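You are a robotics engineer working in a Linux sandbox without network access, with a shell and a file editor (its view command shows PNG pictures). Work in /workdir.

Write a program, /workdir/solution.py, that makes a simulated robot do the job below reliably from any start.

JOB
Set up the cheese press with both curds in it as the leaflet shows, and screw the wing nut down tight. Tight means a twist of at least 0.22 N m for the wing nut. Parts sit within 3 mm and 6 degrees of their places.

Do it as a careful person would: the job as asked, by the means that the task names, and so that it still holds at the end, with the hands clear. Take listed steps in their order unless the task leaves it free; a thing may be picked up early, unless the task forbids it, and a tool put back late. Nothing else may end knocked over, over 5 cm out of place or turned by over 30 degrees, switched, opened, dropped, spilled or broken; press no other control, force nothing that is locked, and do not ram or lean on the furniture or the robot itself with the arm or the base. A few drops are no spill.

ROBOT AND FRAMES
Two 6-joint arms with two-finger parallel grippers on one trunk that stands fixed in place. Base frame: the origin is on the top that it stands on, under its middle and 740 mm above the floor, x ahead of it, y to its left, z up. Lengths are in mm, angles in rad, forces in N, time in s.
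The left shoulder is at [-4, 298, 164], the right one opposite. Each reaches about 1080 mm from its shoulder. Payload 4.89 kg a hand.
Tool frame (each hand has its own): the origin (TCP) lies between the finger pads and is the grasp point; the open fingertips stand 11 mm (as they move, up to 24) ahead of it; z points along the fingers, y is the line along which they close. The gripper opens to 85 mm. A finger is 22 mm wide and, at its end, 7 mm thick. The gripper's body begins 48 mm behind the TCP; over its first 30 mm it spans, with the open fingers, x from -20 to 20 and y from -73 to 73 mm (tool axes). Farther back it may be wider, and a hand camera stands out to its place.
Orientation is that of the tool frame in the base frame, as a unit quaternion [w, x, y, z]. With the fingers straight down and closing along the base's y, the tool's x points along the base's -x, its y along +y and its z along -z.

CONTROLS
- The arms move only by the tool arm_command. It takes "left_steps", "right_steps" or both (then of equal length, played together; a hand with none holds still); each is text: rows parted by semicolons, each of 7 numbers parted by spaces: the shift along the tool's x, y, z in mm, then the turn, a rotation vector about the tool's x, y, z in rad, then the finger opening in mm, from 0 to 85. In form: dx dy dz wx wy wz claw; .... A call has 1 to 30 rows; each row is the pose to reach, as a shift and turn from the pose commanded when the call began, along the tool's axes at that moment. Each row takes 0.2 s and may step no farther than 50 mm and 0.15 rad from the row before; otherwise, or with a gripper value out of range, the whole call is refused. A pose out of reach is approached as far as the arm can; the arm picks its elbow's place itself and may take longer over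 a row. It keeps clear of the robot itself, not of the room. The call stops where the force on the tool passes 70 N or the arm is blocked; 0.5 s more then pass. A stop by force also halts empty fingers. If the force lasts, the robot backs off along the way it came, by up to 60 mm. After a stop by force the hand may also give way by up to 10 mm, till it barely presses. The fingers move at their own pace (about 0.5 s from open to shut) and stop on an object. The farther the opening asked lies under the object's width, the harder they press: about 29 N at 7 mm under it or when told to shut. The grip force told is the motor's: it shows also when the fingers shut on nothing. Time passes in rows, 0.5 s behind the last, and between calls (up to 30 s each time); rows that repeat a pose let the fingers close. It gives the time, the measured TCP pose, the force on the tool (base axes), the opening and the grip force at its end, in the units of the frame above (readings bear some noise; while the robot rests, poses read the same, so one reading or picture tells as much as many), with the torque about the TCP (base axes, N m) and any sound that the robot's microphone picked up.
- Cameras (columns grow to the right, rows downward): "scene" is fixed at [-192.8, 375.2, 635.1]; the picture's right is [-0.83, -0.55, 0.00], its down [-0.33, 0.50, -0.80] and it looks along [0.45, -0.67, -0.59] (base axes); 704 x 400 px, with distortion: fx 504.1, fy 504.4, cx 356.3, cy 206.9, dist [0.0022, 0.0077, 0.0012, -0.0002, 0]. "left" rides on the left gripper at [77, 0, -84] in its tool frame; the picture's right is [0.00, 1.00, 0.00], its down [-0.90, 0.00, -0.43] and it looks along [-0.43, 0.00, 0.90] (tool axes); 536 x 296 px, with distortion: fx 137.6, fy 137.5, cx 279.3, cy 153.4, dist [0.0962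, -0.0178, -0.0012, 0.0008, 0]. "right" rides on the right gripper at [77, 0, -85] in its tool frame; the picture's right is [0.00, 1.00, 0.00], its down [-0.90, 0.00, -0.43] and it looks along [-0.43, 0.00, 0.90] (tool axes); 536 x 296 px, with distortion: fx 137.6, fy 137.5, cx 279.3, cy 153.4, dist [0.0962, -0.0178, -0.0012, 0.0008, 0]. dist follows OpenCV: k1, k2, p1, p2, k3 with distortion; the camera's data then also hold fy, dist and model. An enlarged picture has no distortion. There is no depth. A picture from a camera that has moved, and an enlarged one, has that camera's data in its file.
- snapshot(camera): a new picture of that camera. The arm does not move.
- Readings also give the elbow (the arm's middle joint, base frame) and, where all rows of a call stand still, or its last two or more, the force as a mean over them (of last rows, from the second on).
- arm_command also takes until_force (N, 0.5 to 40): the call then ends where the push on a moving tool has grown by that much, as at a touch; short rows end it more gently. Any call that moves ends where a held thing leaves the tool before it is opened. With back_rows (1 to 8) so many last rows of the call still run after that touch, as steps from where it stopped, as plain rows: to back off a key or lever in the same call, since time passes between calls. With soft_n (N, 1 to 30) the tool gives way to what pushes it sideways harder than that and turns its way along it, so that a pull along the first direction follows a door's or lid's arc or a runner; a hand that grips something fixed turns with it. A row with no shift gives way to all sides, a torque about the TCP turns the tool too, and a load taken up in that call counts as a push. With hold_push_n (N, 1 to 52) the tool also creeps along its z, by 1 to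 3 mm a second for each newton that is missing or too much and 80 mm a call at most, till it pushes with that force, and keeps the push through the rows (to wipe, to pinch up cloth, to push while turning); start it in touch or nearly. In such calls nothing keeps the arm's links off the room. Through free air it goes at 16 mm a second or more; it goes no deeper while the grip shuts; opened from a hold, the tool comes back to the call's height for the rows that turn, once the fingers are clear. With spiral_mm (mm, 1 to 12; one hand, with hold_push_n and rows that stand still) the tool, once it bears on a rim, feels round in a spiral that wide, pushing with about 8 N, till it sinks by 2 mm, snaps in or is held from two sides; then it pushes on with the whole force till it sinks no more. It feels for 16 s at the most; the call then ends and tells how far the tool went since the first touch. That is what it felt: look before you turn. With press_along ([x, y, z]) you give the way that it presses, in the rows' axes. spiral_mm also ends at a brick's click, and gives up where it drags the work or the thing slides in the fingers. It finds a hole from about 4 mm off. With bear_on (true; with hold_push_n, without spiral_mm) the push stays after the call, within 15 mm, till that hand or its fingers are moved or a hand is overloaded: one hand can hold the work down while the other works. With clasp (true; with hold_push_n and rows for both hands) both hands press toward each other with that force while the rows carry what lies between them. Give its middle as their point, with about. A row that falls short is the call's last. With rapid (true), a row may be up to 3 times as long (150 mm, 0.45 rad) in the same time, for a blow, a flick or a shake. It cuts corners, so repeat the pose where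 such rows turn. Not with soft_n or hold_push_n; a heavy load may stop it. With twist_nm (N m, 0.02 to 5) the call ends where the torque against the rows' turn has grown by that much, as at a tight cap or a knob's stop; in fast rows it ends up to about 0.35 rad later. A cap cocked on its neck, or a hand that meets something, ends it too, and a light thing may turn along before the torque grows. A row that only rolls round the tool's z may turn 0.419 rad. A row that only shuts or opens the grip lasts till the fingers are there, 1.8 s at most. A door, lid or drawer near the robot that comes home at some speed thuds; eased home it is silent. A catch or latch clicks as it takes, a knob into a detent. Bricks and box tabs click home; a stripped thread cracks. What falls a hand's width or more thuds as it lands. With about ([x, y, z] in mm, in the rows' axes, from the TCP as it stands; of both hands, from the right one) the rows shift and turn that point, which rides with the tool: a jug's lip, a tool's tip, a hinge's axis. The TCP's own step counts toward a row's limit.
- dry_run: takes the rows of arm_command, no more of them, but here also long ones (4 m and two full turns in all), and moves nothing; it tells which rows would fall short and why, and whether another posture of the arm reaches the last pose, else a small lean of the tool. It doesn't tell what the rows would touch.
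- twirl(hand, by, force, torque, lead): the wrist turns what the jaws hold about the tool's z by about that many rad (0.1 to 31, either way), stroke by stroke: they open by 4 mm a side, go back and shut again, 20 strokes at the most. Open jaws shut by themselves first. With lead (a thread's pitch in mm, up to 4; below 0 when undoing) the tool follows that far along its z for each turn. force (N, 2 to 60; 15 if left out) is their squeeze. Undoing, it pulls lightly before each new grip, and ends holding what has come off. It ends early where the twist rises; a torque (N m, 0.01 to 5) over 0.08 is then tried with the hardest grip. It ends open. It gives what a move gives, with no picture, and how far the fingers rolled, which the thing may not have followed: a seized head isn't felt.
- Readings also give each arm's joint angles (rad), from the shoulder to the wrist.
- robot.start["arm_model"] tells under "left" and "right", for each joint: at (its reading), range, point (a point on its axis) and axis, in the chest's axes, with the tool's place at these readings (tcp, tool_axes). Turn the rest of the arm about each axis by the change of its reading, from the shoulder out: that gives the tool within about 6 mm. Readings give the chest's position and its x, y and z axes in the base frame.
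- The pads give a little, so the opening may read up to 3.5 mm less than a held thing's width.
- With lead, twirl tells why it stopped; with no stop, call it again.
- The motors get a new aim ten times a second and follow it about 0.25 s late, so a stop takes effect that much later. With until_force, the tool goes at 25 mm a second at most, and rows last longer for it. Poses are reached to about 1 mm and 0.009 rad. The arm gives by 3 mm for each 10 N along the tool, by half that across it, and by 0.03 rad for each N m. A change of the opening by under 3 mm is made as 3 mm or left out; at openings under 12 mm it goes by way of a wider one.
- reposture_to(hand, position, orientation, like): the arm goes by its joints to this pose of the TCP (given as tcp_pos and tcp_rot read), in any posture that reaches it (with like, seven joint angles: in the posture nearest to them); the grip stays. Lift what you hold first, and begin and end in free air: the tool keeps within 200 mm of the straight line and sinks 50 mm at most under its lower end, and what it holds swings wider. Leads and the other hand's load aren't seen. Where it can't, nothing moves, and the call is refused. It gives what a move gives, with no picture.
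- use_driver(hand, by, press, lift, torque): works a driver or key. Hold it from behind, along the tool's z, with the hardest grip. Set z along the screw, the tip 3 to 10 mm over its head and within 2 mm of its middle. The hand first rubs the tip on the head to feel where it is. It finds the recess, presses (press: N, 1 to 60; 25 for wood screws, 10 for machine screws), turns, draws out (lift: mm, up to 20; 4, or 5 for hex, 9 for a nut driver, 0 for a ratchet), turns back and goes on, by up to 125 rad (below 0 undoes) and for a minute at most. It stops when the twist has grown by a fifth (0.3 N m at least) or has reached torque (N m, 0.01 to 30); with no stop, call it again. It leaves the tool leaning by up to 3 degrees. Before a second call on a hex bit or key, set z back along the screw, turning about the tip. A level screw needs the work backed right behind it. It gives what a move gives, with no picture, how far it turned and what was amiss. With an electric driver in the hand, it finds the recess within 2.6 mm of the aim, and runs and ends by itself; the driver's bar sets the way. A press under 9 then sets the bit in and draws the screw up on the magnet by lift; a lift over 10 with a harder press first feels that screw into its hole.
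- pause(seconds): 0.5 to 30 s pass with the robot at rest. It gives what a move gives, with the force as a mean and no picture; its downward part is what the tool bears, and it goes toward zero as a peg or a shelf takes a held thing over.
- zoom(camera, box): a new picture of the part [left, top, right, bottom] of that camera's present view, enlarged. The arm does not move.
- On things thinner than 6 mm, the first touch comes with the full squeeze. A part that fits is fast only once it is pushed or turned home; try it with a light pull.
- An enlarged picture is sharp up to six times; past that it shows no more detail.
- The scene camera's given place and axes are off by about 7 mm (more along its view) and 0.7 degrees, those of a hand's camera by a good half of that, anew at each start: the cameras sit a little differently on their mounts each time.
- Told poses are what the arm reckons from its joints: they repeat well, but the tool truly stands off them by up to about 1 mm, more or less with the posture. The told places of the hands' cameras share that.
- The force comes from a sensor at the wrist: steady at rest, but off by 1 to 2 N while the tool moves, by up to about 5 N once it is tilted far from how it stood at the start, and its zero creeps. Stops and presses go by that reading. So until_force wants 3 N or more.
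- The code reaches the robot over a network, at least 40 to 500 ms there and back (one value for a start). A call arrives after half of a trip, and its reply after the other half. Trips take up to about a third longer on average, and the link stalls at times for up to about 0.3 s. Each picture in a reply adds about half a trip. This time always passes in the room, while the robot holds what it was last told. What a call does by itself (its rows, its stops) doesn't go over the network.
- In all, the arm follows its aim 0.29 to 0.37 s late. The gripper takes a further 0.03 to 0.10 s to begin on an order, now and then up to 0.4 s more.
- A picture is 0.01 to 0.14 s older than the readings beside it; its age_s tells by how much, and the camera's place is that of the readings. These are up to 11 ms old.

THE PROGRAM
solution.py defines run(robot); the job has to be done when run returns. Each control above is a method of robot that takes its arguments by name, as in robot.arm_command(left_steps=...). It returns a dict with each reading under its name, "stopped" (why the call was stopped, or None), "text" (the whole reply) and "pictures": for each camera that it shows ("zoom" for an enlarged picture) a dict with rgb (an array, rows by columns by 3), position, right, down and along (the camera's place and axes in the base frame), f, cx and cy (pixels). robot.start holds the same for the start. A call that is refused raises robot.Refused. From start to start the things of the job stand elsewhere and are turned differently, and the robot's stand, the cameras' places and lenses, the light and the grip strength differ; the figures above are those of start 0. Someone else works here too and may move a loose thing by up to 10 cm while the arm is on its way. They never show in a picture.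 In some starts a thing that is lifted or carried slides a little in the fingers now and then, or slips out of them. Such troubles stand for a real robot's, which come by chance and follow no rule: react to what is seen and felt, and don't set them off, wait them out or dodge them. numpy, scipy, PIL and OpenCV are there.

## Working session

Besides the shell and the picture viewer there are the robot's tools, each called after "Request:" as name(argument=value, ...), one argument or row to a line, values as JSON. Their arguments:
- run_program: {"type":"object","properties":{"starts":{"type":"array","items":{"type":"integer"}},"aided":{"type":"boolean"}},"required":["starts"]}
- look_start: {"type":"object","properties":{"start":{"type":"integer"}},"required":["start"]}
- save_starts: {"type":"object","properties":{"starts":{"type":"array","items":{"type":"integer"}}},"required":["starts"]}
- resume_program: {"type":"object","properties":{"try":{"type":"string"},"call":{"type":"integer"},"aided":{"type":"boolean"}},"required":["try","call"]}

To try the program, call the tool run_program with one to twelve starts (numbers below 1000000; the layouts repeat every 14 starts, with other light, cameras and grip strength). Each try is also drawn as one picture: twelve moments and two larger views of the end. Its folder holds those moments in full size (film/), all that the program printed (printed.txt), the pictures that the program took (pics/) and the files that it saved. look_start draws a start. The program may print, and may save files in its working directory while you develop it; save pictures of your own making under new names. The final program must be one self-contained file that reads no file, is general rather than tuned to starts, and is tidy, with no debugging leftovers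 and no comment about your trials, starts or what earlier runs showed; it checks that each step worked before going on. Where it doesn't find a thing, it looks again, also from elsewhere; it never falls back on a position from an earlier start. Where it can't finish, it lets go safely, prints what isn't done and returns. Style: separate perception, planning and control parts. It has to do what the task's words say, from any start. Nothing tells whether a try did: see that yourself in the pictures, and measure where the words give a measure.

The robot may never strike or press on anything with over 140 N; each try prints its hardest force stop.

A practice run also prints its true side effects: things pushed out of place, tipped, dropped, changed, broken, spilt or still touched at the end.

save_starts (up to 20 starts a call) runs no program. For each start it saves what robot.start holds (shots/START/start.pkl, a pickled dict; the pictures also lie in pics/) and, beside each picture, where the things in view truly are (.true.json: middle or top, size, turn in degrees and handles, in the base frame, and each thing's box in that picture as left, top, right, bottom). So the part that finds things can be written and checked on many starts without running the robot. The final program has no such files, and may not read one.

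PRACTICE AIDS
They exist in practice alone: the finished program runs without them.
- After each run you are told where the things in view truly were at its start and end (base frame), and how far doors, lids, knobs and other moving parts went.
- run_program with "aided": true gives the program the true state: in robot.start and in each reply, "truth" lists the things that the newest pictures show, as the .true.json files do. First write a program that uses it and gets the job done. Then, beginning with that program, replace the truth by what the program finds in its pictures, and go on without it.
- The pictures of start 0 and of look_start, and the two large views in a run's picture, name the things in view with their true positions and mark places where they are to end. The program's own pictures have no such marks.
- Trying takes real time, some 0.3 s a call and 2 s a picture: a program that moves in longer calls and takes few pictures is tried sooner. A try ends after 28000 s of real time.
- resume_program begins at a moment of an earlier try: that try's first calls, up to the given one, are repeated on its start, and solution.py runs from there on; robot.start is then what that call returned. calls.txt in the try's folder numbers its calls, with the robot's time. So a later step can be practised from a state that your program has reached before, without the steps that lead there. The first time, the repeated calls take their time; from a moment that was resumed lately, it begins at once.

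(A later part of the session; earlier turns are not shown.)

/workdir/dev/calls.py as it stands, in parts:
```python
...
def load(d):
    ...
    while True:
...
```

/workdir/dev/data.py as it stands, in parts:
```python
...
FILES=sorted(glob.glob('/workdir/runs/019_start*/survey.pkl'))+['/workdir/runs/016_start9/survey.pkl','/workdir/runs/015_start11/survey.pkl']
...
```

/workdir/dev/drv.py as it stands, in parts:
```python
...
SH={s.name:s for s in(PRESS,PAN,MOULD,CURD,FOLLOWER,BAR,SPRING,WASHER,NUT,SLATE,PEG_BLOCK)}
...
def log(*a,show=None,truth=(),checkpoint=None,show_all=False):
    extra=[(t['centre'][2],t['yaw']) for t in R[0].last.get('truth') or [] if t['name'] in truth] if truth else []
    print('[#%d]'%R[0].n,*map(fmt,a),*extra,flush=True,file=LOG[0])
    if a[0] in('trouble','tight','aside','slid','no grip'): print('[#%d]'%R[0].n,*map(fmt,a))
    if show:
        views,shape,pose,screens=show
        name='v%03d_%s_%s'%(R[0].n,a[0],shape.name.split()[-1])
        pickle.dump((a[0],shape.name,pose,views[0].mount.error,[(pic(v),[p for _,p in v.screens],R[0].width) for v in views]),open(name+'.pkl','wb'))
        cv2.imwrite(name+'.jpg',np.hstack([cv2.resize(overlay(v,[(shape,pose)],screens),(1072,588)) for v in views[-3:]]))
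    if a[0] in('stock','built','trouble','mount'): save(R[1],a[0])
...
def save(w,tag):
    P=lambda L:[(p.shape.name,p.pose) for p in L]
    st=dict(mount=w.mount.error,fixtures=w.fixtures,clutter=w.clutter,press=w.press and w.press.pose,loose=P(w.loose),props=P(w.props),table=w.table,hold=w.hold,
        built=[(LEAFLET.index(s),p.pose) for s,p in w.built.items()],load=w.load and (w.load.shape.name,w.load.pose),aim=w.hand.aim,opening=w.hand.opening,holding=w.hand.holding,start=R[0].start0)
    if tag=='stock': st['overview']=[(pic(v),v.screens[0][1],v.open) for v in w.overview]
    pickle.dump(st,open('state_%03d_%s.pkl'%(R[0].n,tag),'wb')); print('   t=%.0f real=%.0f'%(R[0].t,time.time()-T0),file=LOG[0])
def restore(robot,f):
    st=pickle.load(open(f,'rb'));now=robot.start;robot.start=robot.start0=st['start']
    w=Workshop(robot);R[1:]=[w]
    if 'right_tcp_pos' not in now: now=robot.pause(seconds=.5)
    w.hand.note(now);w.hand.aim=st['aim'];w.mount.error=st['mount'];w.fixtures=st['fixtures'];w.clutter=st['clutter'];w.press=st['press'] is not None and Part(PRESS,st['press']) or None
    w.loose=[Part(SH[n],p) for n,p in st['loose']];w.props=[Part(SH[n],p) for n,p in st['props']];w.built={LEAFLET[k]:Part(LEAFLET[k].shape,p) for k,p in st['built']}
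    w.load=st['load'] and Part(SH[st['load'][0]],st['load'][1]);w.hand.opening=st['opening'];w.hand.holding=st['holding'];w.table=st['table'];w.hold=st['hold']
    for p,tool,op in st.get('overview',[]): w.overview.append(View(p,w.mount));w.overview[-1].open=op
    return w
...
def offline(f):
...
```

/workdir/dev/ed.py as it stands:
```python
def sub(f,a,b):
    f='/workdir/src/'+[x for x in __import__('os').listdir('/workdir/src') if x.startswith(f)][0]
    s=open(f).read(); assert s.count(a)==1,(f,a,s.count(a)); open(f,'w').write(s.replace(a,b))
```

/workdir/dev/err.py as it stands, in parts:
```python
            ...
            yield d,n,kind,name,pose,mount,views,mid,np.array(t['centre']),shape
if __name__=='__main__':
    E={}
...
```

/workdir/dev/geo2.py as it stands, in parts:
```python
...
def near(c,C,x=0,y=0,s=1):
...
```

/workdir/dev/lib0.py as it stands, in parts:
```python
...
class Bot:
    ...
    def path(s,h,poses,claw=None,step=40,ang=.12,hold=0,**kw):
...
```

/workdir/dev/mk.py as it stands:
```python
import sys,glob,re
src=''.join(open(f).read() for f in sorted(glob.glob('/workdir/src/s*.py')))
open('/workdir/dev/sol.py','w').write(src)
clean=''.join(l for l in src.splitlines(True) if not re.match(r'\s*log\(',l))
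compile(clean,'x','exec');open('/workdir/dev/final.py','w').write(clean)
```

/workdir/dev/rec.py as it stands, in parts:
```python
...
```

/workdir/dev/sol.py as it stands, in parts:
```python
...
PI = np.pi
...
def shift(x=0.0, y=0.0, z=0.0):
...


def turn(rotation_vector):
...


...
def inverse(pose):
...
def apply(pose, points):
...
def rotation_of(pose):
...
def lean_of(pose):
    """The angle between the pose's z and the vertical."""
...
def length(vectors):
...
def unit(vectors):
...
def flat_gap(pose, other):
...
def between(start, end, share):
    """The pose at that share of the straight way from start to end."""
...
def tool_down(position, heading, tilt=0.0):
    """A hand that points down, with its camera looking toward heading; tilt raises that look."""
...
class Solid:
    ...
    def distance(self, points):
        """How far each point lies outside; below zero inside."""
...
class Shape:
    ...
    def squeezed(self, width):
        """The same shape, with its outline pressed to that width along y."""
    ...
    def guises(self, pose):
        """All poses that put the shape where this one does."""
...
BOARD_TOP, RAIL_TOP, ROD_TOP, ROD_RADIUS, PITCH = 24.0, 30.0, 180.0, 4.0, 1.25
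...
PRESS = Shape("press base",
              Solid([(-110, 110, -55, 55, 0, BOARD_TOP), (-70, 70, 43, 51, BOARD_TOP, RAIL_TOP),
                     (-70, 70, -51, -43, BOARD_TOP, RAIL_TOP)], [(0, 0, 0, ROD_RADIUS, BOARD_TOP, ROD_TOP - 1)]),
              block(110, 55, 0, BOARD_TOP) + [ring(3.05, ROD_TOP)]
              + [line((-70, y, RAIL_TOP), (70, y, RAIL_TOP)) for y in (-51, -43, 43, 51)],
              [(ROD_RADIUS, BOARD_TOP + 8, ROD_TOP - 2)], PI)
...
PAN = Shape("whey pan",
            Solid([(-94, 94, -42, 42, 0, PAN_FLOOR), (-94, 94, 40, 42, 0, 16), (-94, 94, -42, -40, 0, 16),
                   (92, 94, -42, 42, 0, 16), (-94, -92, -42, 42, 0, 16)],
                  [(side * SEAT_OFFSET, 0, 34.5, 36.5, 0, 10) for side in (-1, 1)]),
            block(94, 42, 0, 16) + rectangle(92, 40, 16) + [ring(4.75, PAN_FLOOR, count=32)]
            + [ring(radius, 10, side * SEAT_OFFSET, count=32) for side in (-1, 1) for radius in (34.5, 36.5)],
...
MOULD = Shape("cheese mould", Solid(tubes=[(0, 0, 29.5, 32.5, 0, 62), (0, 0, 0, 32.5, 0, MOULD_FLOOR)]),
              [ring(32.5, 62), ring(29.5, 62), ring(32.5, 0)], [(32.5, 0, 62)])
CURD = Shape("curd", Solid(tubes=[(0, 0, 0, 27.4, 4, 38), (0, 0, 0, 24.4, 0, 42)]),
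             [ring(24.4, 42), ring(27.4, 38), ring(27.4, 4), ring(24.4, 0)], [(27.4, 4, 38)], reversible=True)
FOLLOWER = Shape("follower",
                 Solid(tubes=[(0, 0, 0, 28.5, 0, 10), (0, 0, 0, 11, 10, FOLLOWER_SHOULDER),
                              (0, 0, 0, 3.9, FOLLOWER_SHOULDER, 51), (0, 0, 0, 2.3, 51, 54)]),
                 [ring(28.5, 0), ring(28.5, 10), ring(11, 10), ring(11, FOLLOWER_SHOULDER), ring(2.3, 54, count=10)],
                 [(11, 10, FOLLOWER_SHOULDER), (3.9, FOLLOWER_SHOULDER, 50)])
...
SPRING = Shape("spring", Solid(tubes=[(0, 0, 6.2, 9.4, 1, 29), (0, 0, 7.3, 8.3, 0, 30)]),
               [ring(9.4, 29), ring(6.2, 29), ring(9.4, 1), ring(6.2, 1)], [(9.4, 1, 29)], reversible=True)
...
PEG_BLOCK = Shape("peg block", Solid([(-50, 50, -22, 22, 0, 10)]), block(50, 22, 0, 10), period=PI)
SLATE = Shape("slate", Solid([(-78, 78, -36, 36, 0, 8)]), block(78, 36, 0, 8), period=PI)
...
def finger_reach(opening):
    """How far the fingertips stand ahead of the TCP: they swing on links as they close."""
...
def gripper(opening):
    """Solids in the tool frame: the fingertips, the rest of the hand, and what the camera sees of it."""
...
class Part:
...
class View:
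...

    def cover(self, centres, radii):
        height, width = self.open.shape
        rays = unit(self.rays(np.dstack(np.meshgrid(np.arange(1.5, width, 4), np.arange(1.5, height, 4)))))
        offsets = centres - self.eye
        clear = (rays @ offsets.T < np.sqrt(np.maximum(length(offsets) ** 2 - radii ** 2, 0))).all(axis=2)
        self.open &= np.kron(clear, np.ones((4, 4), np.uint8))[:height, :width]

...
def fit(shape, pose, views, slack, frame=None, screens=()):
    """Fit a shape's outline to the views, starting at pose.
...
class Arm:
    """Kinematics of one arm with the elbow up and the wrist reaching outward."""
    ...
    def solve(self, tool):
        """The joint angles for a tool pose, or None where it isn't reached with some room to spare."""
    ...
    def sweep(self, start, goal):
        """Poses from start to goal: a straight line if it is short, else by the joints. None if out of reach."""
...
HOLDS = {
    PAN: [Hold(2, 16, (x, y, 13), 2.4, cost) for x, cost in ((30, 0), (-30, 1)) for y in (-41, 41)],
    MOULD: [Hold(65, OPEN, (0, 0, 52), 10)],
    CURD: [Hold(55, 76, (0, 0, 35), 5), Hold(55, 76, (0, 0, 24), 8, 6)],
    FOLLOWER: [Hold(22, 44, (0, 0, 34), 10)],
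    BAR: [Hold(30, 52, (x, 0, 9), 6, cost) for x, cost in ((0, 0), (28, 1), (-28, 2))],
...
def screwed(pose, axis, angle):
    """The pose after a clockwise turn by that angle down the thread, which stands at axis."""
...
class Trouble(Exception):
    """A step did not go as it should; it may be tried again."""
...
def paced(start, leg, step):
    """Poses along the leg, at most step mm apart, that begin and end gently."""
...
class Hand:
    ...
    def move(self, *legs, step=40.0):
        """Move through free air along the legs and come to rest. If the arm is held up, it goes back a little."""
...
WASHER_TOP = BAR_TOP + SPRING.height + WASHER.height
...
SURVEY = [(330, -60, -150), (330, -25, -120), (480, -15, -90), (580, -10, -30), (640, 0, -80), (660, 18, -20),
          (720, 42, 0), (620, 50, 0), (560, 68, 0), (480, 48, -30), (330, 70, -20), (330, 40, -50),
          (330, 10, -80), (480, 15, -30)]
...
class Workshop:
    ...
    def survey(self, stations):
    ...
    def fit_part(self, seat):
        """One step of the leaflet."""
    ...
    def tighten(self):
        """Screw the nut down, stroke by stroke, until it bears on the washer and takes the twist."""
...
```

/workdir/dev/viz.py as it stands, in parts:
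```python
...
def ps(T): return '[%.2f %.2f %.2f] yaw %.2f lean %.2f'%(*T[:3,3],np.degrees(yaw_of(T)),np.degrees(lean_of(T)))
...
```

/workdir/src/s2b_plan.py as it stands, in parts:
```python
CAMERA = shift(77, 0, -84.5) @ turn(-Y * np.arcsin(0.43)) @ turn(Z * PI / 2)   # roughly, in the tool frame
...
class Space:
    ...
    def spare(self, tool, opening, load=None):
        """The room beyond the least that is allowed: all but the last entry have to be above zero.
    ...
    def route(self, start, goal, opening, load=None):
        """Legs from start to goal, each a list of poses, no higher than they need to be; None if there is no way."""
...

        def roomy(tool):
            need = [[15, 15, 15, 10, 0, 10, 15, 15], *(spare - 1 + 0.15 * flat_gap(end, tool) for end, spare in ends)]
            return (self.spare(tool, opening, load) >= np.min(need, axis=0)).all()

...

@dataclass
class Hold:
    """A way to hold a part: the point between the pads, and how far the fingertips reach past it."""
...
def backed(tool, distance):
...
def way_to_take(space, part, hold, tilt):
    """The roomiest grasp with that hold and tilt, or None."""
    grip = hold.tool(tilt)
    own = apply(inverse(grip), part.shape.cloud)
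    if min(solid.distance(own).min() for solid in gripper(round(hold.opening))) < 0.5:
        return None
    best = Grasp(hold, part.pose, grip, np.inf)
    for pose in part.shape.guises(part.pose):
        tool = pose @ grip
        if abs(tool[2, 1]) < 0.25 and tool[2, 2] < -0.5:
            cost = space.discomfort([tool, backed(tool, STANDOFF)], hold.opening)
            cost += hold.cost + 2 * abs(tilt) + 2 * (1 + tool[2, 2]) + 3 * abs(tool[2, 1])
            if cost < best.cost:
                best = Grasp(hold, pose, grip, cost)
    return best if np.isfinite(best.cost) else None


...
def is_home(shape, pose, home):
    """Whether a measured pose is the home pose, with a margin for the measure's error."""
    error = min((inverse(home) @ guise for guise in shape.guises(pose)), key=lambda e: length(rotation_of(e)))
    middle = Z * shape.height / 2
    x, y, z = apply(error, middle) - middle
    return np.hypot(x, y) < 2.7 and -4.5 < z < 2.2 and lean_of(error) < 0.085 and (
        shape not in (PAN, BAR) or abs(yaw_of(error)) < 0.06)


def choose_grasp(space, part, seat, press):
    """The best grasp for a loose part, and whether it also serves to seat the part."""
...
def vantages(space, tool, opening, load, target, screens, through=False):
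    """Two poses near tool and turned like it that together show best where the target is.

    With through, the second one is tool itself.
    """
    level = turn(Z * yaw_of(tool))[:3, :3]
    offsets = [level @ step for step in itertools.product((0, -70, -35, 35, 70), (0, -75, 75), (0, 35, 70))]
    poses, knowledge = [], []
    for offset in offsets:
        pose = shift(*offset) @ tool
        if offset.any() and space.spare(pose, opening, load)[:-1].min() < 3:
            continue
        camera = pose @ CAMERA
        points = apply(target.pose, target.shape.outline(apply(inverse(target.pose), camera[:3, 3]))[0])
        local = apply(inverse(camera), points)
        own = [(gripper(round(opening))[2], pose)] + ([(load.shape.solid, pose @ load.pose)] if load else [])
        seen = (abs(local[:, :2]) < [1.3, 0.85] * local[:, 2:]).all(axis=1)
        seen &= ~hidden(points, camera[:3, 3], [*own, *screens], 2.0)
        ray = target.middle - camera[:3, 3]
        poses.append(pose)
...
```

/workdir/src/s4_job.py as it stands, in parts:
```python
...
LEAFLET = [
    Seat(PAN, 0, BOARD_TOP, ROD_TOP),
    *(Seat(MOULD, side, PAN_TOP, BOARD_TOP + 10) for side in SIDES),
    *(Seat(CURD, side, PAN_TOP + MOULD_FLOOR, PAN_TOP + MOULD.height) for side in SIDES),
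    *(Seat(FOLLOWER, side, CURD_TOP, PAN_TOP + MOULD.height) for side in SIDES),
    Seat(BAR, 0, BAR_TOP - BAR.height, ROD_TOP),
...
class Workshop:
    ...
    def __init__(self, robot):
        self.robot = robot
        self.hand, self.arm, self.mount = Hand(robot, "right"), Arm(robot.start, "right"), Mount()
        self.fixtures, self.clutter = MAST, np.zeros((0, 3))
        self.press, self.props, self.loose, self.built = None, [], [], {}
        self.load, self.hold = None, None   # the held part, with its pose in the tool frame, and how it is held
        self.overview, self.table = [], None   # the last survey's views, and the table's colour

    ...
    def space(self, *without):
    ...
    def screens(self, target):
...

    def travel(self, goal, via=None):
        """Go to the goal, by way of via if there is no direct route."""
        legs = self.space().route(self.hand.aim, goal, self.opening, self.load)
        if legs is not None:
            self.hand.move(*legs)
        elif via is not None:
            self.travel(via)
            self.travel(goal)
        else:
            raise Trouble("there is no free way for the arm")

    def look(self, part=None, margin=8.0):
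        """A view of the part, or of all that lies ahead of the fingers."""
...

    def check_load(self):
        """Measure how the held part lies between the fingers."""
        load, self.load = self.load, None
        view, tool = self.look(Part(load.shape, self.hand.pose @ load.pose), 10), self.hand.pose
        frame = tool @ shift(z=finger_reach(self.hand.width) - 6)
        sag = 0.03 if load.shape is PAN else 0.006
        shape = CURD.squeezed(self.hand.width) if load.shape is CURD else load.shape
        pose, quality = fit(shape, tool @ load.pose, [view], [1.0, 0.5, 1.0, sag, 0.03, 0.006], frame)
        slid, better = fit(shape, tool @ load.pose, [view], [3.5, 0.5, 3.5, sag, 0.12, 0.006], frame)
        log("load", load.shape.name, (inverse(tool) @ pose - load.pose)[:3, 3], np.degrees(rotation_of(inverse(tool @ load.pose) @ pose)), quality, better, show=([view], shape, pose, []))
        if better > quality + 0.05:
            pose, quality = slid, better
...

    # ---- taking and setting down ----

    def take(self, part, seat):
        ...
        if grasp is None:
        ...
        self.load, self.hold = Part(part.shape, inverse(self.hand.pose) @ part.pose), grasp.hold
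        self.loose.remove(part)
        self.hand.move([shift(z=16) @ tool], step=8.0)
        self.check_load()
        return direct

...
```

```bash
cd /workdir && python3 - <<'EOF'
import sys; sys.path.insert(0,'dev')
from ed import sub
s=open('src/s2b_plan.py').read()
a=s.index('        def roomy(tool):');b=s.index('@dataclass\nclass Hold')
s=s[:a]+'''        def roomy(tool, margin):
            need = [np.minimum([15, 15, 15, 10, 0, 10, 15, 15], margin),
                    *(spare - 1 + 0.01 * margin * flat_gap(end, tool) for end, spare in ends)]
            return (self.spare(tool, opening, load) >= np.min(need, axis=0)).all()

        def raised(tool, height, aside):
            """The pose at that height, moved away from the arm's foot and the mast if it is near them."""
            offsets = (tool[:3, 3] - [self.arm.foot, np.zeros(3)]) * [1, 1, 0]
            away = unit((offsets / length(offsets)[:, None] ** 4).sum(axis=0)) * (length(offsets).min() < 330)
            return shift(*away * aside + Z * max(height - tool[2, 3], 0)) @ tool

        def rise(a, b):
            count = int(length(a[:3, 3] - b[:3, 3]) / 15) + 1
            return [between(a, b, k / count) for k in range(1, count + 1)]

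        lowest = min(start[2, 3], goal[2, 3])
        if flat_gap(start, goal) > 130:   # things may have been moved since they were seen
            hang = max((tool[2, 3] - apply(tool, load.cloud)[:, 2].min() for tool in (start, goal) if load), default=0)
            lowest = max(lowest, MOULD.height + 12 + hang if load else ROD_TOP + 50)
        heights = np.arange(lowest, max(lowest + 1, 430), 30)
        for margin, aside, height in itertools.product((15, 4), (0, 70, 180), heights):
            a, b = raised(start, height, aside), raised(goal, height, aside)
            legs = [rise(start, a), self.arm.sweep(a, b), rise(b, goal)]
            if legs[1] and all(roomy(tool, margin) for tool in [*legs[1][::3], *itertools.chain(*legs)]):
                return legs
        return None


'''+s[b:]
open('src/s2b_plan.py','w').write(s)
sub('s2b','''            cost += hold.cost + 2 * abs(tilt) + 2 * (1 + tool[2, 2]) + 3 * abs(tool[2, 1])
            if cost < best.cost:
''','''            cost += hold.cost + 2 * abs(tilt) + 2 * (1 + tool[2, 2]) + 3 * abs(tool[2, 1])
            if cost < best.cost and space.spare(tool, hold.width)[0] > -1:
''')
sub('s2b','''        if offset.any() and space.spare(pose, opening, load)[:-1].min() < 3:
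''','''        if offset.any() and min(space.spare(shift(z=z) @ pose, opening, load)[:-1].min() for z in (0, 60)) < 5:
''')
sub('s2b','''    return np.hypot(x, y) < 2.7 and -4.5 < z < 2.2 and lean_of(error) < 0.085 and (
''','''    play = 5.0 if shape in (CURD, FOLLOWER, SPRING) else 2.5   # a wall or the rod keeps these in place
    return np.hypot(x, y) < play and -4.5 < z < 2.2 and lean_of(error) < 0.085 and (
''')
sub('s4','''    def travel(self, goal, via=None):
        """Go to the goal, by way of via if there is no direct route."""
        legs = self.space().route(self.hand.aim, goal, self.opening, self.load)
        if legs is not None:
            self.hand.move(*legs)
        elif via is not None:
            self.travel(via)
            self.travel(goal)
        else:
            raise Trouble("there is no free way for the arm")
''','''    def travel(self, *goals):
        """Go to the first of the goals to which there is a way."""
        for goal in goals:
            legs = self.space().route(self.hand.aim, goal, self.opening, self.load)
            if legs:
                return self.hand.move(*legs)
            log("no route", self.hand.aim[:3, 3], goal[:3, 3])
        raise Trouble("there is no free way for the arm")
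''')
s=open('src/s4_job.py').read()
a=s.index('    def check_load(');b=s.index('    # ---- taking and setting down')
s=s[:a]+'''    def check_load(self, unmoved=False):
        """Measure how the held part lies between the fingers.

        A single picture misjudges the depth a little. It shows by how much while the part is still unmoved.
        """
        load, self.load = self.load, None
        view, tool = self.look(Part(load.shape, self.hand.pose @ load.pose), 10), self.hand.pose
        sight = unit(load.middle - CAMERA[:3, 3])
        expected = tool @ shift(*sight * self.depth_error * (not unmoved)) @ load.pose
        frame = tool @ shift(z=finger_reach(self.hand.width) - 6)
        sag = 0.03 if load.shape is PAN else 0.006
        shape = CURD.squeezed(self.hand.width) if load.shape is CURD else load.shape
        pose, quality = fit(shape, expected, [view], [1.0, 0.5, 1.0, sag, 0.03, 0.006], frame)
        slid, better = fit(shape, expected, [view], [3.5, 0.5, 3.5, sag, 0.12, 0.006], frame)
        if better > quality + 0.05:
            pose, quality = slid, better
            log("slid", (inverse(tool) @ (pose - expected))[:3, 3], np.degrees(rotation_of(inverse(expected) @ pose)))
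        found = Part(load.shape, inverse(tool) @ pose if quality > 0.25 else inverse(tool) @ expected)
        if unmoved:
            self.depth_error = (found.middle - load.middle) @ sight
        self.load = Part(load.shape, shift(*-sight * self.depth_error) @ found.pose)
        log("load", load.shape.name, self.load.middle - load.middle, np.degrees(rotation_of(inverse(load.pose) @ self.load.pose)), self.depth_error, quality, better, show=([view], shape, tool @ self.load.pose, []))

'''+s[b:]
open('src/s4_job.py','w').write(s)
sub('s4','''        self.loose.remove(part)
        self.hand.move([shift(z=16) @ tool], step=8.0)
''','''        self.loose.remove(part)
        self.check_load(unmoved=True)
        self.hand.move([shift(z=16) @ tool], step=8.0)
''')
sub('s4','''        self.overview, self.table = [], None ''','''        self.depth_error = 0.0
        self.overview, self.table = [], None ''')
sub('s1a','''    def cover(self, centres, radii):
''','''    def cover(self, centres, radii):
''')
s=open('dev/drv.py').read()
s=s.replace("hold=w.hold,","hold=w.hold,depth=w.depth_error,").replace("w.hold=st['hold']","w.hold=st['hold'];w.depth_error=st.get('depth',0)").replace("'slid','no grip')","'slid','no grip','no route')")
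open('dev/drv.py','w').write(s)
EOF
python3 dev/mk.py; cd dev; cat > w1.py <<'EOF'
from drv import *
import calls
w=offline('../runs/024_start0/state_194_trouble.pkl')
part=[p for p in w.loose if p.shape is FOLLOWER][0]
g,d=choose_grasp(w.space(part),part,LEAFLET[6],w.press.pose)
tool=backed(g.part@g.tool,45)
sp=w.space();a=tool_down([380,-140,180],0)
for p in vantages(sp,tool,44,None,part,w.screens(part),True):
    t=time.time();r=sp.route(a,p,44);print(ps(p),r and [l[-1][:3,3] for l in r],time.time()-t);a=p
w=offline('../runs/025_start10/state_103_trouble.pkl');sp=w.space()
t=time.time();r=sp.route(w.hand.aim,tool_down([300,-300,250],0),57,w.load);print(r and [l[-1][:3,3] for l in r],time.time()-t)
EOF
python3 w1.py
```

```text
[214.55 -396.35 151.54] yaw 45.00 lean 142.76 [array([ 380., -140.,  230.]), array([ 214.55, -396.35,  230.  ]), array([ 214.55, -396.35,  151.54])] 0.12996363639831543
[186.26 -318.57 81.54] yaw 45.00 lean 142.76 [array([ 214.55, -396.35,  151.54]), array([ 186.26, -318.57,   81.54]), array([ 186.26, -318.57,   81.54])] 0.038243770599365234
[array([201.25,  23.14, 200.26]), array([ 367.91, -283.04,  250.  ]), array([ 300., -300.,  250.])] 0.559403657913208
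```

```bash
cd /workdir/dev && cat u4.py | tail -8; cat > kin.py <<'EOF'
"""offline planner test: no physics, no pictures"""
import sys
from drv import *
import drv
from data import FILES,tag
sol.log=lambda *a,**k: (NOTES.append(' '.join(map(fmt,a))) if a[0] in('aside','no route') or (a[0]=='grasp' and (a[3]>1 or a[2].cost)) else None)
NOTES=[]
class KHand(Hand):
    def __init__(s,arm):
        s.arm=arm;s.aim=s.pose=tool_down([480,-300,380],0);s.opening=s.width=85;s.holding=False;s.force=s.torque=np.zeros(3);s.rowsn=0
    def play(s,poses,**o):
        for p in poses:
            if s.arm.solve(p) is None: NOTES.append('UNREACH '+ps(p));break
        s.rowsn+=len(poses);s.aim=s.pose=poses[-1]
    def move(s,*legs,step=40.):
        path=[s.aim]
        for leg in legs: path+=paced(path[-1],leg,step)
        s.play(path)
    def set_fingers(s,o): s.opening=s.width=o
    def grip(s,w): s.opening=w-8;s.width=w;s.holding=True;return True
    def cradle(s,w): s.opening=s.width=w-5.3;s.holding=True;return True
    def feel(s,goal,speed,force=4.): s.play([goal]);return False
class K(Workshop):
    def look(s,*a,**k): return None
    def refit(s,*a,**k): pass
    def check_load(s,**k): pass
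    def take_stock(s): s.survey(SURVEY)
    def stroke(s,nut,sweep,before):
        if sweep<PI-.01: NOTES.append('sweep %.2f'%sweep)
        s.hand.play([screwed(s.hand.aim,nut.pose,sweep)]);nut.pose=screwed(nut.pose,nut.pose,sweep);return .35*(nut.pose[2,3]<WASHER_TOP)
FX=pickle.load(open('../runs/025_start10/state_103_trouble.pkl','rb'))
def make(t,seed):
    parts,clutter=LOADER(t)
    w=K.__new__(K);w.arm=Arm(FX['start'],'right');w.hand=KHand(w.arm);w.fixtures=FX['fixtures'];w.clutter=clutter;w.built={};w.load=w.hold=None;w.overview=[]
    w.press=[p for p in parts if p.shape is PRESS][0];w.props=[p for p in parts if p.shape in(SLATE,PEG_BLOCK)];w.loose=[p for p in parts if p.shape in HOLDS]
    rs=np.random.default_rng(seed)
    if seed:
        for k in range(3):
            p=[w.press,*w.loose][rs.integers(len(w.loose)+1) if k else 0]
            if abs(p.pose[2,3])>3 or lean_of(p.pose)>.05: continue
            other=cKDTree(np.vstack([clutter]+[q.cloud for q in parts if q is not p])[:,:2])
            for _ in range(60):
                a=rs.uniform(0,2*PI);d=rs.uniform(30,100);T=shift(d*np.cos(a),d*np.sin(a))@p.pose@turn(Z*rs.uniform(-.4,.4));c=apply(T,p.shape.cloud)[:,:2]
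                if other.query(c)[0].min()>8 and length(c-[60,-420]).min()>85 and length(c).min()>70 and c[:,0].min()>20:
                    p.pose=T;NOTES.append('moved %s to %s'%(p.shape.name,T[:2,3].round()));break
    return w
def LOADER(t):
    d=pickle.load(open(f'det_{t}.pkl','rb'))
    return [Part(SH[n],p) for n,p in d[0]],d[1]
if __name__=='__main__':
  for seed in map(int,sys.argv[1].split(',')):
    for t in (sys.argv[2:] or map(tag,FILES)):
        NOTES.clear();w=make(t,seed);t0=time.time();res='ok'
        try:
            for seat in LEAFLET: w.fit_part(seat)
            w.tighten()
        except Trouble as e: res='FAIL %s: %s'%(seat.shape.name,e)
        keep=NOTES if res!='ok' else [n for n in NOTES if not n.startswith(('grasp','moved'))]
        print('layout',int(t)%14,'tag',t,'seed',seed,res,'cpu %.0f'%(time.time()-t0),'rows',w.hand.rowsn,'|',' ; '.join(re.sub(r'Hold\(.*cost=([\d.]+)\)',r'h\1',n) for n in keep[-7:]),flush=True)
EOF
sed -i 's/^import sys$/import sys,re/' kin.py; python3 -c "
from drv import *
d=pickle.load(open('det_28.pkl','rb'));print(type(d),[type(x) for x in d],d[0][:1] if isinstance(d,(list,tuple)) else d.keys())"
```

```text
            t=min(T,key=lambda t:length(p.middle-t['centre']));d=p.middle-t['centre']
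            ok=N2.get(t['name']) is p.shape and length(d)<12 and (lean_of(p.pose)>.8)==(t['tilt']>45)
            rows.append((name,ok,m,q,c,d,t['name'],np.degrees(lean_of(p.pose)),t['tilt']))
    sol.log=lg;known=[]
    for sh,n in ORDER: known+=sc.find(sh,n,known)
    t1=time.time();cl=sc.clutter(known,np.vstack([fx,arm.capsules(np.zeros(6)+.5)[:1]]))
    print(tag(f),len(known),'%.1fs %.1fs'%(t1-t0,time.time()-t1),len(cl),flush=True)
    pickle.dump((rows,[(p.shape.name,p.pose) for p in known],cl,sc.top,sc.bare),open('det_%s.pkl'%tag(f),'wb'))
<class 'tuple'> [<class 'list'>, <class 'list'>, <class 'numpy.ndarray'>, <class 'numpy.ndarray'>, <class 'numpy.ndarray'>] [('press base', np.True_, np.float64(0.5192492865361514), 0.5426672972783295, np.float64(0.9155551627467087), array([ 0.34,  0.37, -0.68]), 'press base', np.float64(0.0), 0)]
```

```bash
cd /workdir/dev && sed -i 's/for n,p in d\[0\]\],d\[1\]/for n,p in d[1]],d[2]/' kin.py && export OMP_NUM_THREADS=1 OPENBLAS_NUM_THREADS=1 && (python3 kin.py 0 28 29 30 31 32 33 34 > k1.txt 2>&1 & python3 kin.py 0 35 36 38 40 41 9 11 > k2.txt 2>&1; wait); cat k1.txt k2.txt | cut -c1-420
```

```text
layout 0 tag 28 seed 0 ok cpu 41 rows 1528 | aside [ 260. -220.    0.]
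layout 1 tag 29 seed 0 ok cpu 39 rows 1545 | aside [ 240. -200.    0.]
layout 2 tag 30 seed 0 ok cpu 37 rows 1556 | aside [ 240. -200.    0.]
layout 3 tag 31 seed 0 ok cpu 37 rows 1533 | aside [ 200. -180.    0.]
layout 4 tag 32 seed 0 FAIL whey pan: the hand can't get at the whey pan cpu 0 rows 0 | 
layout 5 tag 33 seed 0 ok cpu 34 rows 1503 | aside [ 340. -420.    0.]
layout 6 tag 34 seed 0 FAIL spring: the hand can't get at the spring cpu 30 rows 848 | grasp follower h0.0 25.78 1.55 True ; grasp follower h0.0 37.24 2.35 True
layout 7 tag 35 seed 0 ok cpu 42 rows 1637 | aside [ 240. -200.    0.]
layout 8 tag 36 seed 0 FAIL wing nut: there is no free way for the arm cpu 36 rows 1048 | grasp cheese mould h0.0 14.32 1.56 True ; grasp follower h0.0 14.32 1.06 True ; grasp follower h0.0 25.78 1.67 True ; grasp wing nut h1 45.84 5.91 False ; aside [ 280. -260.    0.] ; no route [ 211.24 -478.13   40.26] [ 280.   -243.71   36.82]
layout 10 tag 38 seed 0 ok cpu 46 rows 1562 | aside [ 280. -260.    0.]
layout 12 tag 40 seed 0 FAIL spring: the hand can't get at the spring cpu 29 rows 856 | grasp follower h0.0 14.32 1.12 True ; grasp follower h0.0 37.24 2.56 True
layout 13 tag 41 seed 0 ok cpu 35 rows 1512 | 
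layout 9 tag 9 seed 0 ok cpu 32 rows 1425 | 
layout 11 tag 11 seed 0 ok cpu 31 rows 1379 | 
```

```bash
cd /workdir/dev && cat > w1.py <<'EOF'
from kin import *
def why(t,shape,gone):
    w=make(t,0)
    w.loose=[p for p in w.loose if p.shape not in gone]
    part=[p for p in w.loose if p.shape is shape][0];sp=w.space(part)
    print(t,shape.name,ps(part.pose))
    c=w.clutter;near=c[length(c[:,:2]-part.pose[:2,3])<130];print(' clutter near',len(near),near[:,2].max() if len(near) else 0)
    for hold in HOLDS[shape]:
        for tilt in TILTS:
            grip=hold.tool(tilt);own=apply(inverse(grip),shape.cloud);o=min(s.distance(own).min() for s in gripper(round(hold.opening)))
            best=max(((np.minimum(sp.spare(p@grip,hold.opening),sp.spare(backed(p@grip,45),hold.opening)),sp.spare(p@grip,hold.width)[0]) for p in shape.guises(part.pose) if (p@grip)[2,2]<-.5),key=lambda s:s[0][:-1].min())
            if best[0][:-1].min()>-12: print('  ',hold.point,hold.bite,tilt,'own %.1f'%o,best[0].round(),round(best[1],1))
why('32',PAN,[]);why('34',SPRING,[PAN,MOULD,CURD,FOLLOWER,BAR]);why('40',SPRING,[PAN,MOULD,CURD,FOLLOWER,BAR])
EOF
python3 w1.py
```

```text
32 whey pan [235.68 -422.52 -0.42] yaw 91.27 lean 0.00
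 clutter near 0 0
   (30, -41, 13) 2.4 0.25 own 0.2 [29. 26.  7. 58. -8. 21. 30. 30.] 29.2
   (30, -41, 13) 2.4 0.45 own 0.2 [29. 26.  6. 80. -6. 97. 30. 30.] 29.2
   (30, -41, 13) 2.4 -0.45 own -2.4 [ 29.  26.   6.  84.   3. 172.  30.  30.] 29.2
   (30, -41, 13) 2.4 0.65 own -0.2 [ 29.  10.   4.  65.  -4. 187.  30.  30.] 29.2
   (30, -41, 13) 2.4 -0.65 own -2.4 [ 29.  22.   4.  65.  23. 173.  30.  30.] 29.2
   (30, -41, 13) 2.4 0.8 own -0.5 [ 29.   0.   3.  46.   3. 261.  30.  30.] 29.2
   (30, -41, 13) 2.4 -0.8 own -2.4 [ 29.  16.   3.  46.  41. 176.  30.  30.] 29.2
   (30, -41, 13) 2.4 -0.95 own -2.4 [ 29.   6.   3.  25.  61. 159.  30.  30.] 29.2
   (30, 41, 13) 2.4 -0.65 own -2.4 [ 29.  12.   4.  65.  -4. 251.  30.  30.] 29.2
   (30, 41, 13) 2.4 0.8 own -0.5 [ 29.  16.   3.  46.  -8. 173.  30.  30.] 29.2
   (30, 41, 13) 2.4 -0.8 own -2.4 [ 29.   1.   3.  46.   9. 289.  30.  30.] 29.2
   (30, 41, 13) 2.4 -0.95 own -2.4 [ 29.   1.   3.  25.  24. 293.  30.  30.] 29.2
   (-30, -41, 13) 2.4 0.25 own -1.1 [29. 26.  7. 81. 12. 86. 30. 30.] 29.2
   (-30, -41, 13) 2.4 0.45 own -2.4 [ 29.  18.   6.  84.  20. 164.  30.  30.] 29.2
   (-30, -41, 13) 2.4 0.65 own -2.4 [ 29.   5.   4.  65.  30. 251.  30.  30.] 29.2
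   (-30, -41, 13) 2.4 0.8 own -2.4 [ 29.   2.   3.  46.  41. 289.  30.  30.] 29.2
   (-30, -41, 13) 2.4 -0.8 own -0.5 [ 29.  16.   3.  46.  -8. 173.  30.  30.] 29.2
   (-30, -41, 13) 2.4 -0.95 own -0.9 [ 29.   6.   3.  25.   8. 173.  30.  30.] 29.2
   (-30, 41, 13) 2.4 0.45 own -2.4 [ 29.  26.   6.  84.   3. 172.  30.  30.] 29.2
   (-30, 41, 13) 2.4 0.65 own -2.4 [ 29.   8.   4.  65.  23. 173.  30.  30.] 29.2
   (-30, 41, 13) 2.4 0.8 own -2.4 [ 29.  -9.   3.  46.  41. 176.  30.  30.] 29.2
34 spring [482.83 -87.51 0.42] yaw 0.00 lean 0.00
 clutter near 1189 284.0
   (0, 0, 18) 8 0.0 own 10.8 [ 15.   1.  12.  26. 221. 179.  30.  24.] 22.0
   (0, 0, 18) 8 0.25 own 10.8 [ 13.  18.   9.  19. 192. 183.  30.  23.] 19.6
   (0, 0, 18) 8 -0.25 own 10.8 [  7.  -2.   9.  21. 182. 177.  30.   8.] 11.2
   (0, 0, 18) 8 0.45 own 10.8 [ 13.  11.   8.  12. 165. 178.  30.  23.] 16.2
   (0, 0, 18) 8 -0.45 own 10.8 [ 13.  11.   8.  12. 165. 178.  30.  23.] 16.2
   (0, 0, 18) 8 0.65 own 10.8 [ 12.   4.   7.  26. 141. 133.  30.  24.] 11.7
   (0, 0, 18) 8 -0.65 own 10.8 [ 12.   4.   7.  26. 141. 133.  30.  24.] 11.7
   (0, 0, 18) 8 0.8 own 10.8 [  4.  -0.   6.   5. 163.  84.  30.  19.] 5.7
   (0, 0, 18) 8 -0.8 own 10.8 [  4.  -0.   7.   5. 163.  84.  30.  19.] 5.7
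   (0, 0, 18) 8 -0.95 own 10.8 [ -3.   0.   6.  21. 258. 129.  30.   4.] 8.0
   (0, 0, 18) 3 0.0 own 10.8 [ 18.   1.  17.  28. 222. 179.  30.  24.] 22.0
   (0, 0, 18) 3 0.25 own 10.8 [ 17.  21.  14.  24. 192. 183.  30.  25.] 19.6
   (0, 0, 18) 3 -0.25 own 10.8 [  7.   1.  14.  26. 182. 177.  30.  12.] 11.2
   (0, 0, 18) 3 0.45 own 10.8 [ 15.  13.  13.  16. 165. 178.  30.  26.] 16.2
   (0, 0, 18) 3 -0.45 own 10.8 [ 15.  13.  13.  16. 165. 178.  30.  26.] 16.2
   (0, 0, 18) 3 0.65 own 10.8 [ 12.   5.  11.  28. 140. 133.  30.  28.] 11.7
   (0, 0, 18) 3 -0.65 own 10.8 [ 12.   5.  11.  28. 140. 133.  30.  28.] 11.7
   (0, 0, 18) 3 0.8 own 10.8 [  4.   5.   9.   7. 162.  83.  30.  24.] 5.7
   (0, 0, 18) 3 -0.8 own 10.8 [  4.   5.  10.   7. 162.  83.  30.  24.] 5.7
   (0, 0, 18) 3 -0.95 own 10.8 [  0.  -1.   9.  10. 163.  50.  30.  25.] 1.6
   (0, 0, 15) 0 0.0 own 10.8 [ 18.   1.  17.  28. 222. 179.  30.  24.] 22.0
   (0, 0, 15) 0 0.25 own 10.8 [ 17.  20.  14.  24. 192. 183.  30.  26.] 18.8
   (0, 0, 15) 0 -0.25 own 10.8 [  6.   2.  14.  26. 182. 177.  30.  12.] 10.5
   (0, 0, 15) 0 0.45 own 10.8 [ 15.  16.  12.  28. 148. 182.  30.  21.] 12.6
   (0, 0, 15) 0 -0.45 own 10.8 [ 15.  16.  12.  28. 148. 182.  30.  21.] 12.6
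   (0, 0, 15) 0 0.65 own 10.8 [ 10.   4.  10.  29. 139. 132.  30.  29.] 9.9
   (0, 0, 15) 0 -0.65 own 10.8 [ 10.   4.  10.  29. 139. 132.  30.  29.] 9.9
   (0, 0, 15) 0 0.8 own 10.8 [  2.   4.   9.   8. 162.  81.  30.  25.] 3.5
   (0, 0, 15) 0 -0.8 own 10.8 [  2.   4.   9.   8. 162.  81.  30.  25.] 3.5
   (0, 0, 15) 0 -0.95 own 10.8 [ -2.  -2.   8.   9. 162.  48.  30.  27.] -0.9
40 spring [465.87 -125.25 0.85] yaw 0.00 lean 0.00
 clutter near 1172 284.0
   (0, 0, 18) 8 0.0 own 10.8 [ 29.  11.  12.  37. 201. 177.  30.  30.] 29.2
   (0, 0, 18) 8 0.25 own 10.8 [ 27.  23.  10.  27. 167. 179.  30.  30.] 26.7
   (0, 0, 18) 8 -0.25 own 10.8 [ 10.   6.  10.  31. 196. 183.  30.  20.] 17.7
   (0, 0, 18) 8 0.45 own 10.8 [ 13.   7.   8.   9. 175. 176.  30.  24.] 17.7
   (0, 0, 18) 8 -0.45 own 10.8 [ 13.   7.   8.   9. 175. 176.  30.  24.] 17.7
   (0, 0, 18) 8 0.65 own 10.8 [ 13.   3.   7.  23. 139. 127.  30.  30.] 15.1
   (0, 0, 18) 8 -0.65 own 10.8 [ 13.   3.   7.  23. 139. 127.  30.  30.] 15.1
   (0, 0, 18) 8 0.8 own 10.8 [  3.  -2.   6.  16. 224. 149.  30.  20.] 11.2
   (0, 0, 18) 8 -0.8 own 10.8 [  8.  -2.   7.  29. 132.  92.  30.  30.] 11.0
   (0, 0, 18) 8 -0.95 own 10.8 [  3.  -3.   7.  28. 250. 140.  30.   5.] 12.5
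   (0, 0, 18) 3 0.0 own 10.8 [ 29.  11.  17.  38. 202. 177.  30.  30.] 29.2
   (0, 0, 18) 3 0.25 own 10.8 [ 27.  25.  15.  27. 167. 179.  30.  30.] 26.7
   (0, 0, 18) 3 -0.25 own 10.8 [ 10.  10.  15.  36. 197. 183.  30.  24.] 17.7
   (0, 0, 18) 3 0.45 own 10.8 [ 13.  11.  13.  13. 176. 176.  30.  29.] 17.7
   (0, 0, 18) 3 -0.45 own 10.8 [ 13.  11.  13.  13. 176. 176.  30.  29.] 17.7
   (0, 0, 18) 3 0.65 own 10.8 [  5.   5.  11.  20. 219. 161.  30.  22.] 13.1
   (0, 0, 18) 3 -0.65 own 10.8 [  5.   5.  11.  20. 219. 161.  30.  22.] 13.1
   (0, 0, 18) 3 0.8 own 10.8 [  3.   2.  10.  20. 225. 148.  30.  22.] 11.2
   (0, 0, 18) 3 -0.8 own 10.8 [  3.   2.  11.  20. 225. 148.  30.  22.] 11.2
   (0, 0, 18) 3 -0.95 own 10.8 [  1.  -0.  10.  30. 230. 117.  30.  23.] 8.7
   (0, 0, 15) 0 0.0 own 10.8 [ 29.  11.  17.  38. 202. 177.  30.  30.] 29.2
   (0, 0, 15) 0 0.25 own 10.8 [ 26.  25.  15.  27. 166. 179.  30.  30.] 25.9
   (0, 0, 15) 0 -0.25 own 10.8 [ 10.  11.  15.  36. 197. 184.  30.  24.] 17.2
   (0, 0, 15) 0 0.45 own 10.8 [ 12.  11.  13.  13. 175. 175.  30.  29.] 16.6
   (0, 0, 15) 0 -0.45 own 10.8 [ 12.  11.  13.  13. 175. 175.  30.  29.] 16.6
   (0, 0, 15) 0 0.65 own 10.8 [  4.   5.  11.  20. 220. 160.  30.  22.] 12.1
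   (0, 0, 15) 0 -0.65 own 10.8 [  4.   5.  11.  20. 220. 160.  30.  22.] 12.1
   (0, 0, 15) 0 0.8 own 10.8 [  2.   3.   9.  21. 225. 147.  30.  23.] 9.9
   (0, 0, 15) 0 -0.8 own 10.8 [  2.   3.  10.  21. 225. 147.  30.  23.] 9.9
   (0, 0, 15) 0 -0.95 own 10.8 [ -0.  -2.   8.  29. 231. 115.  30.  23.] 7.0
```

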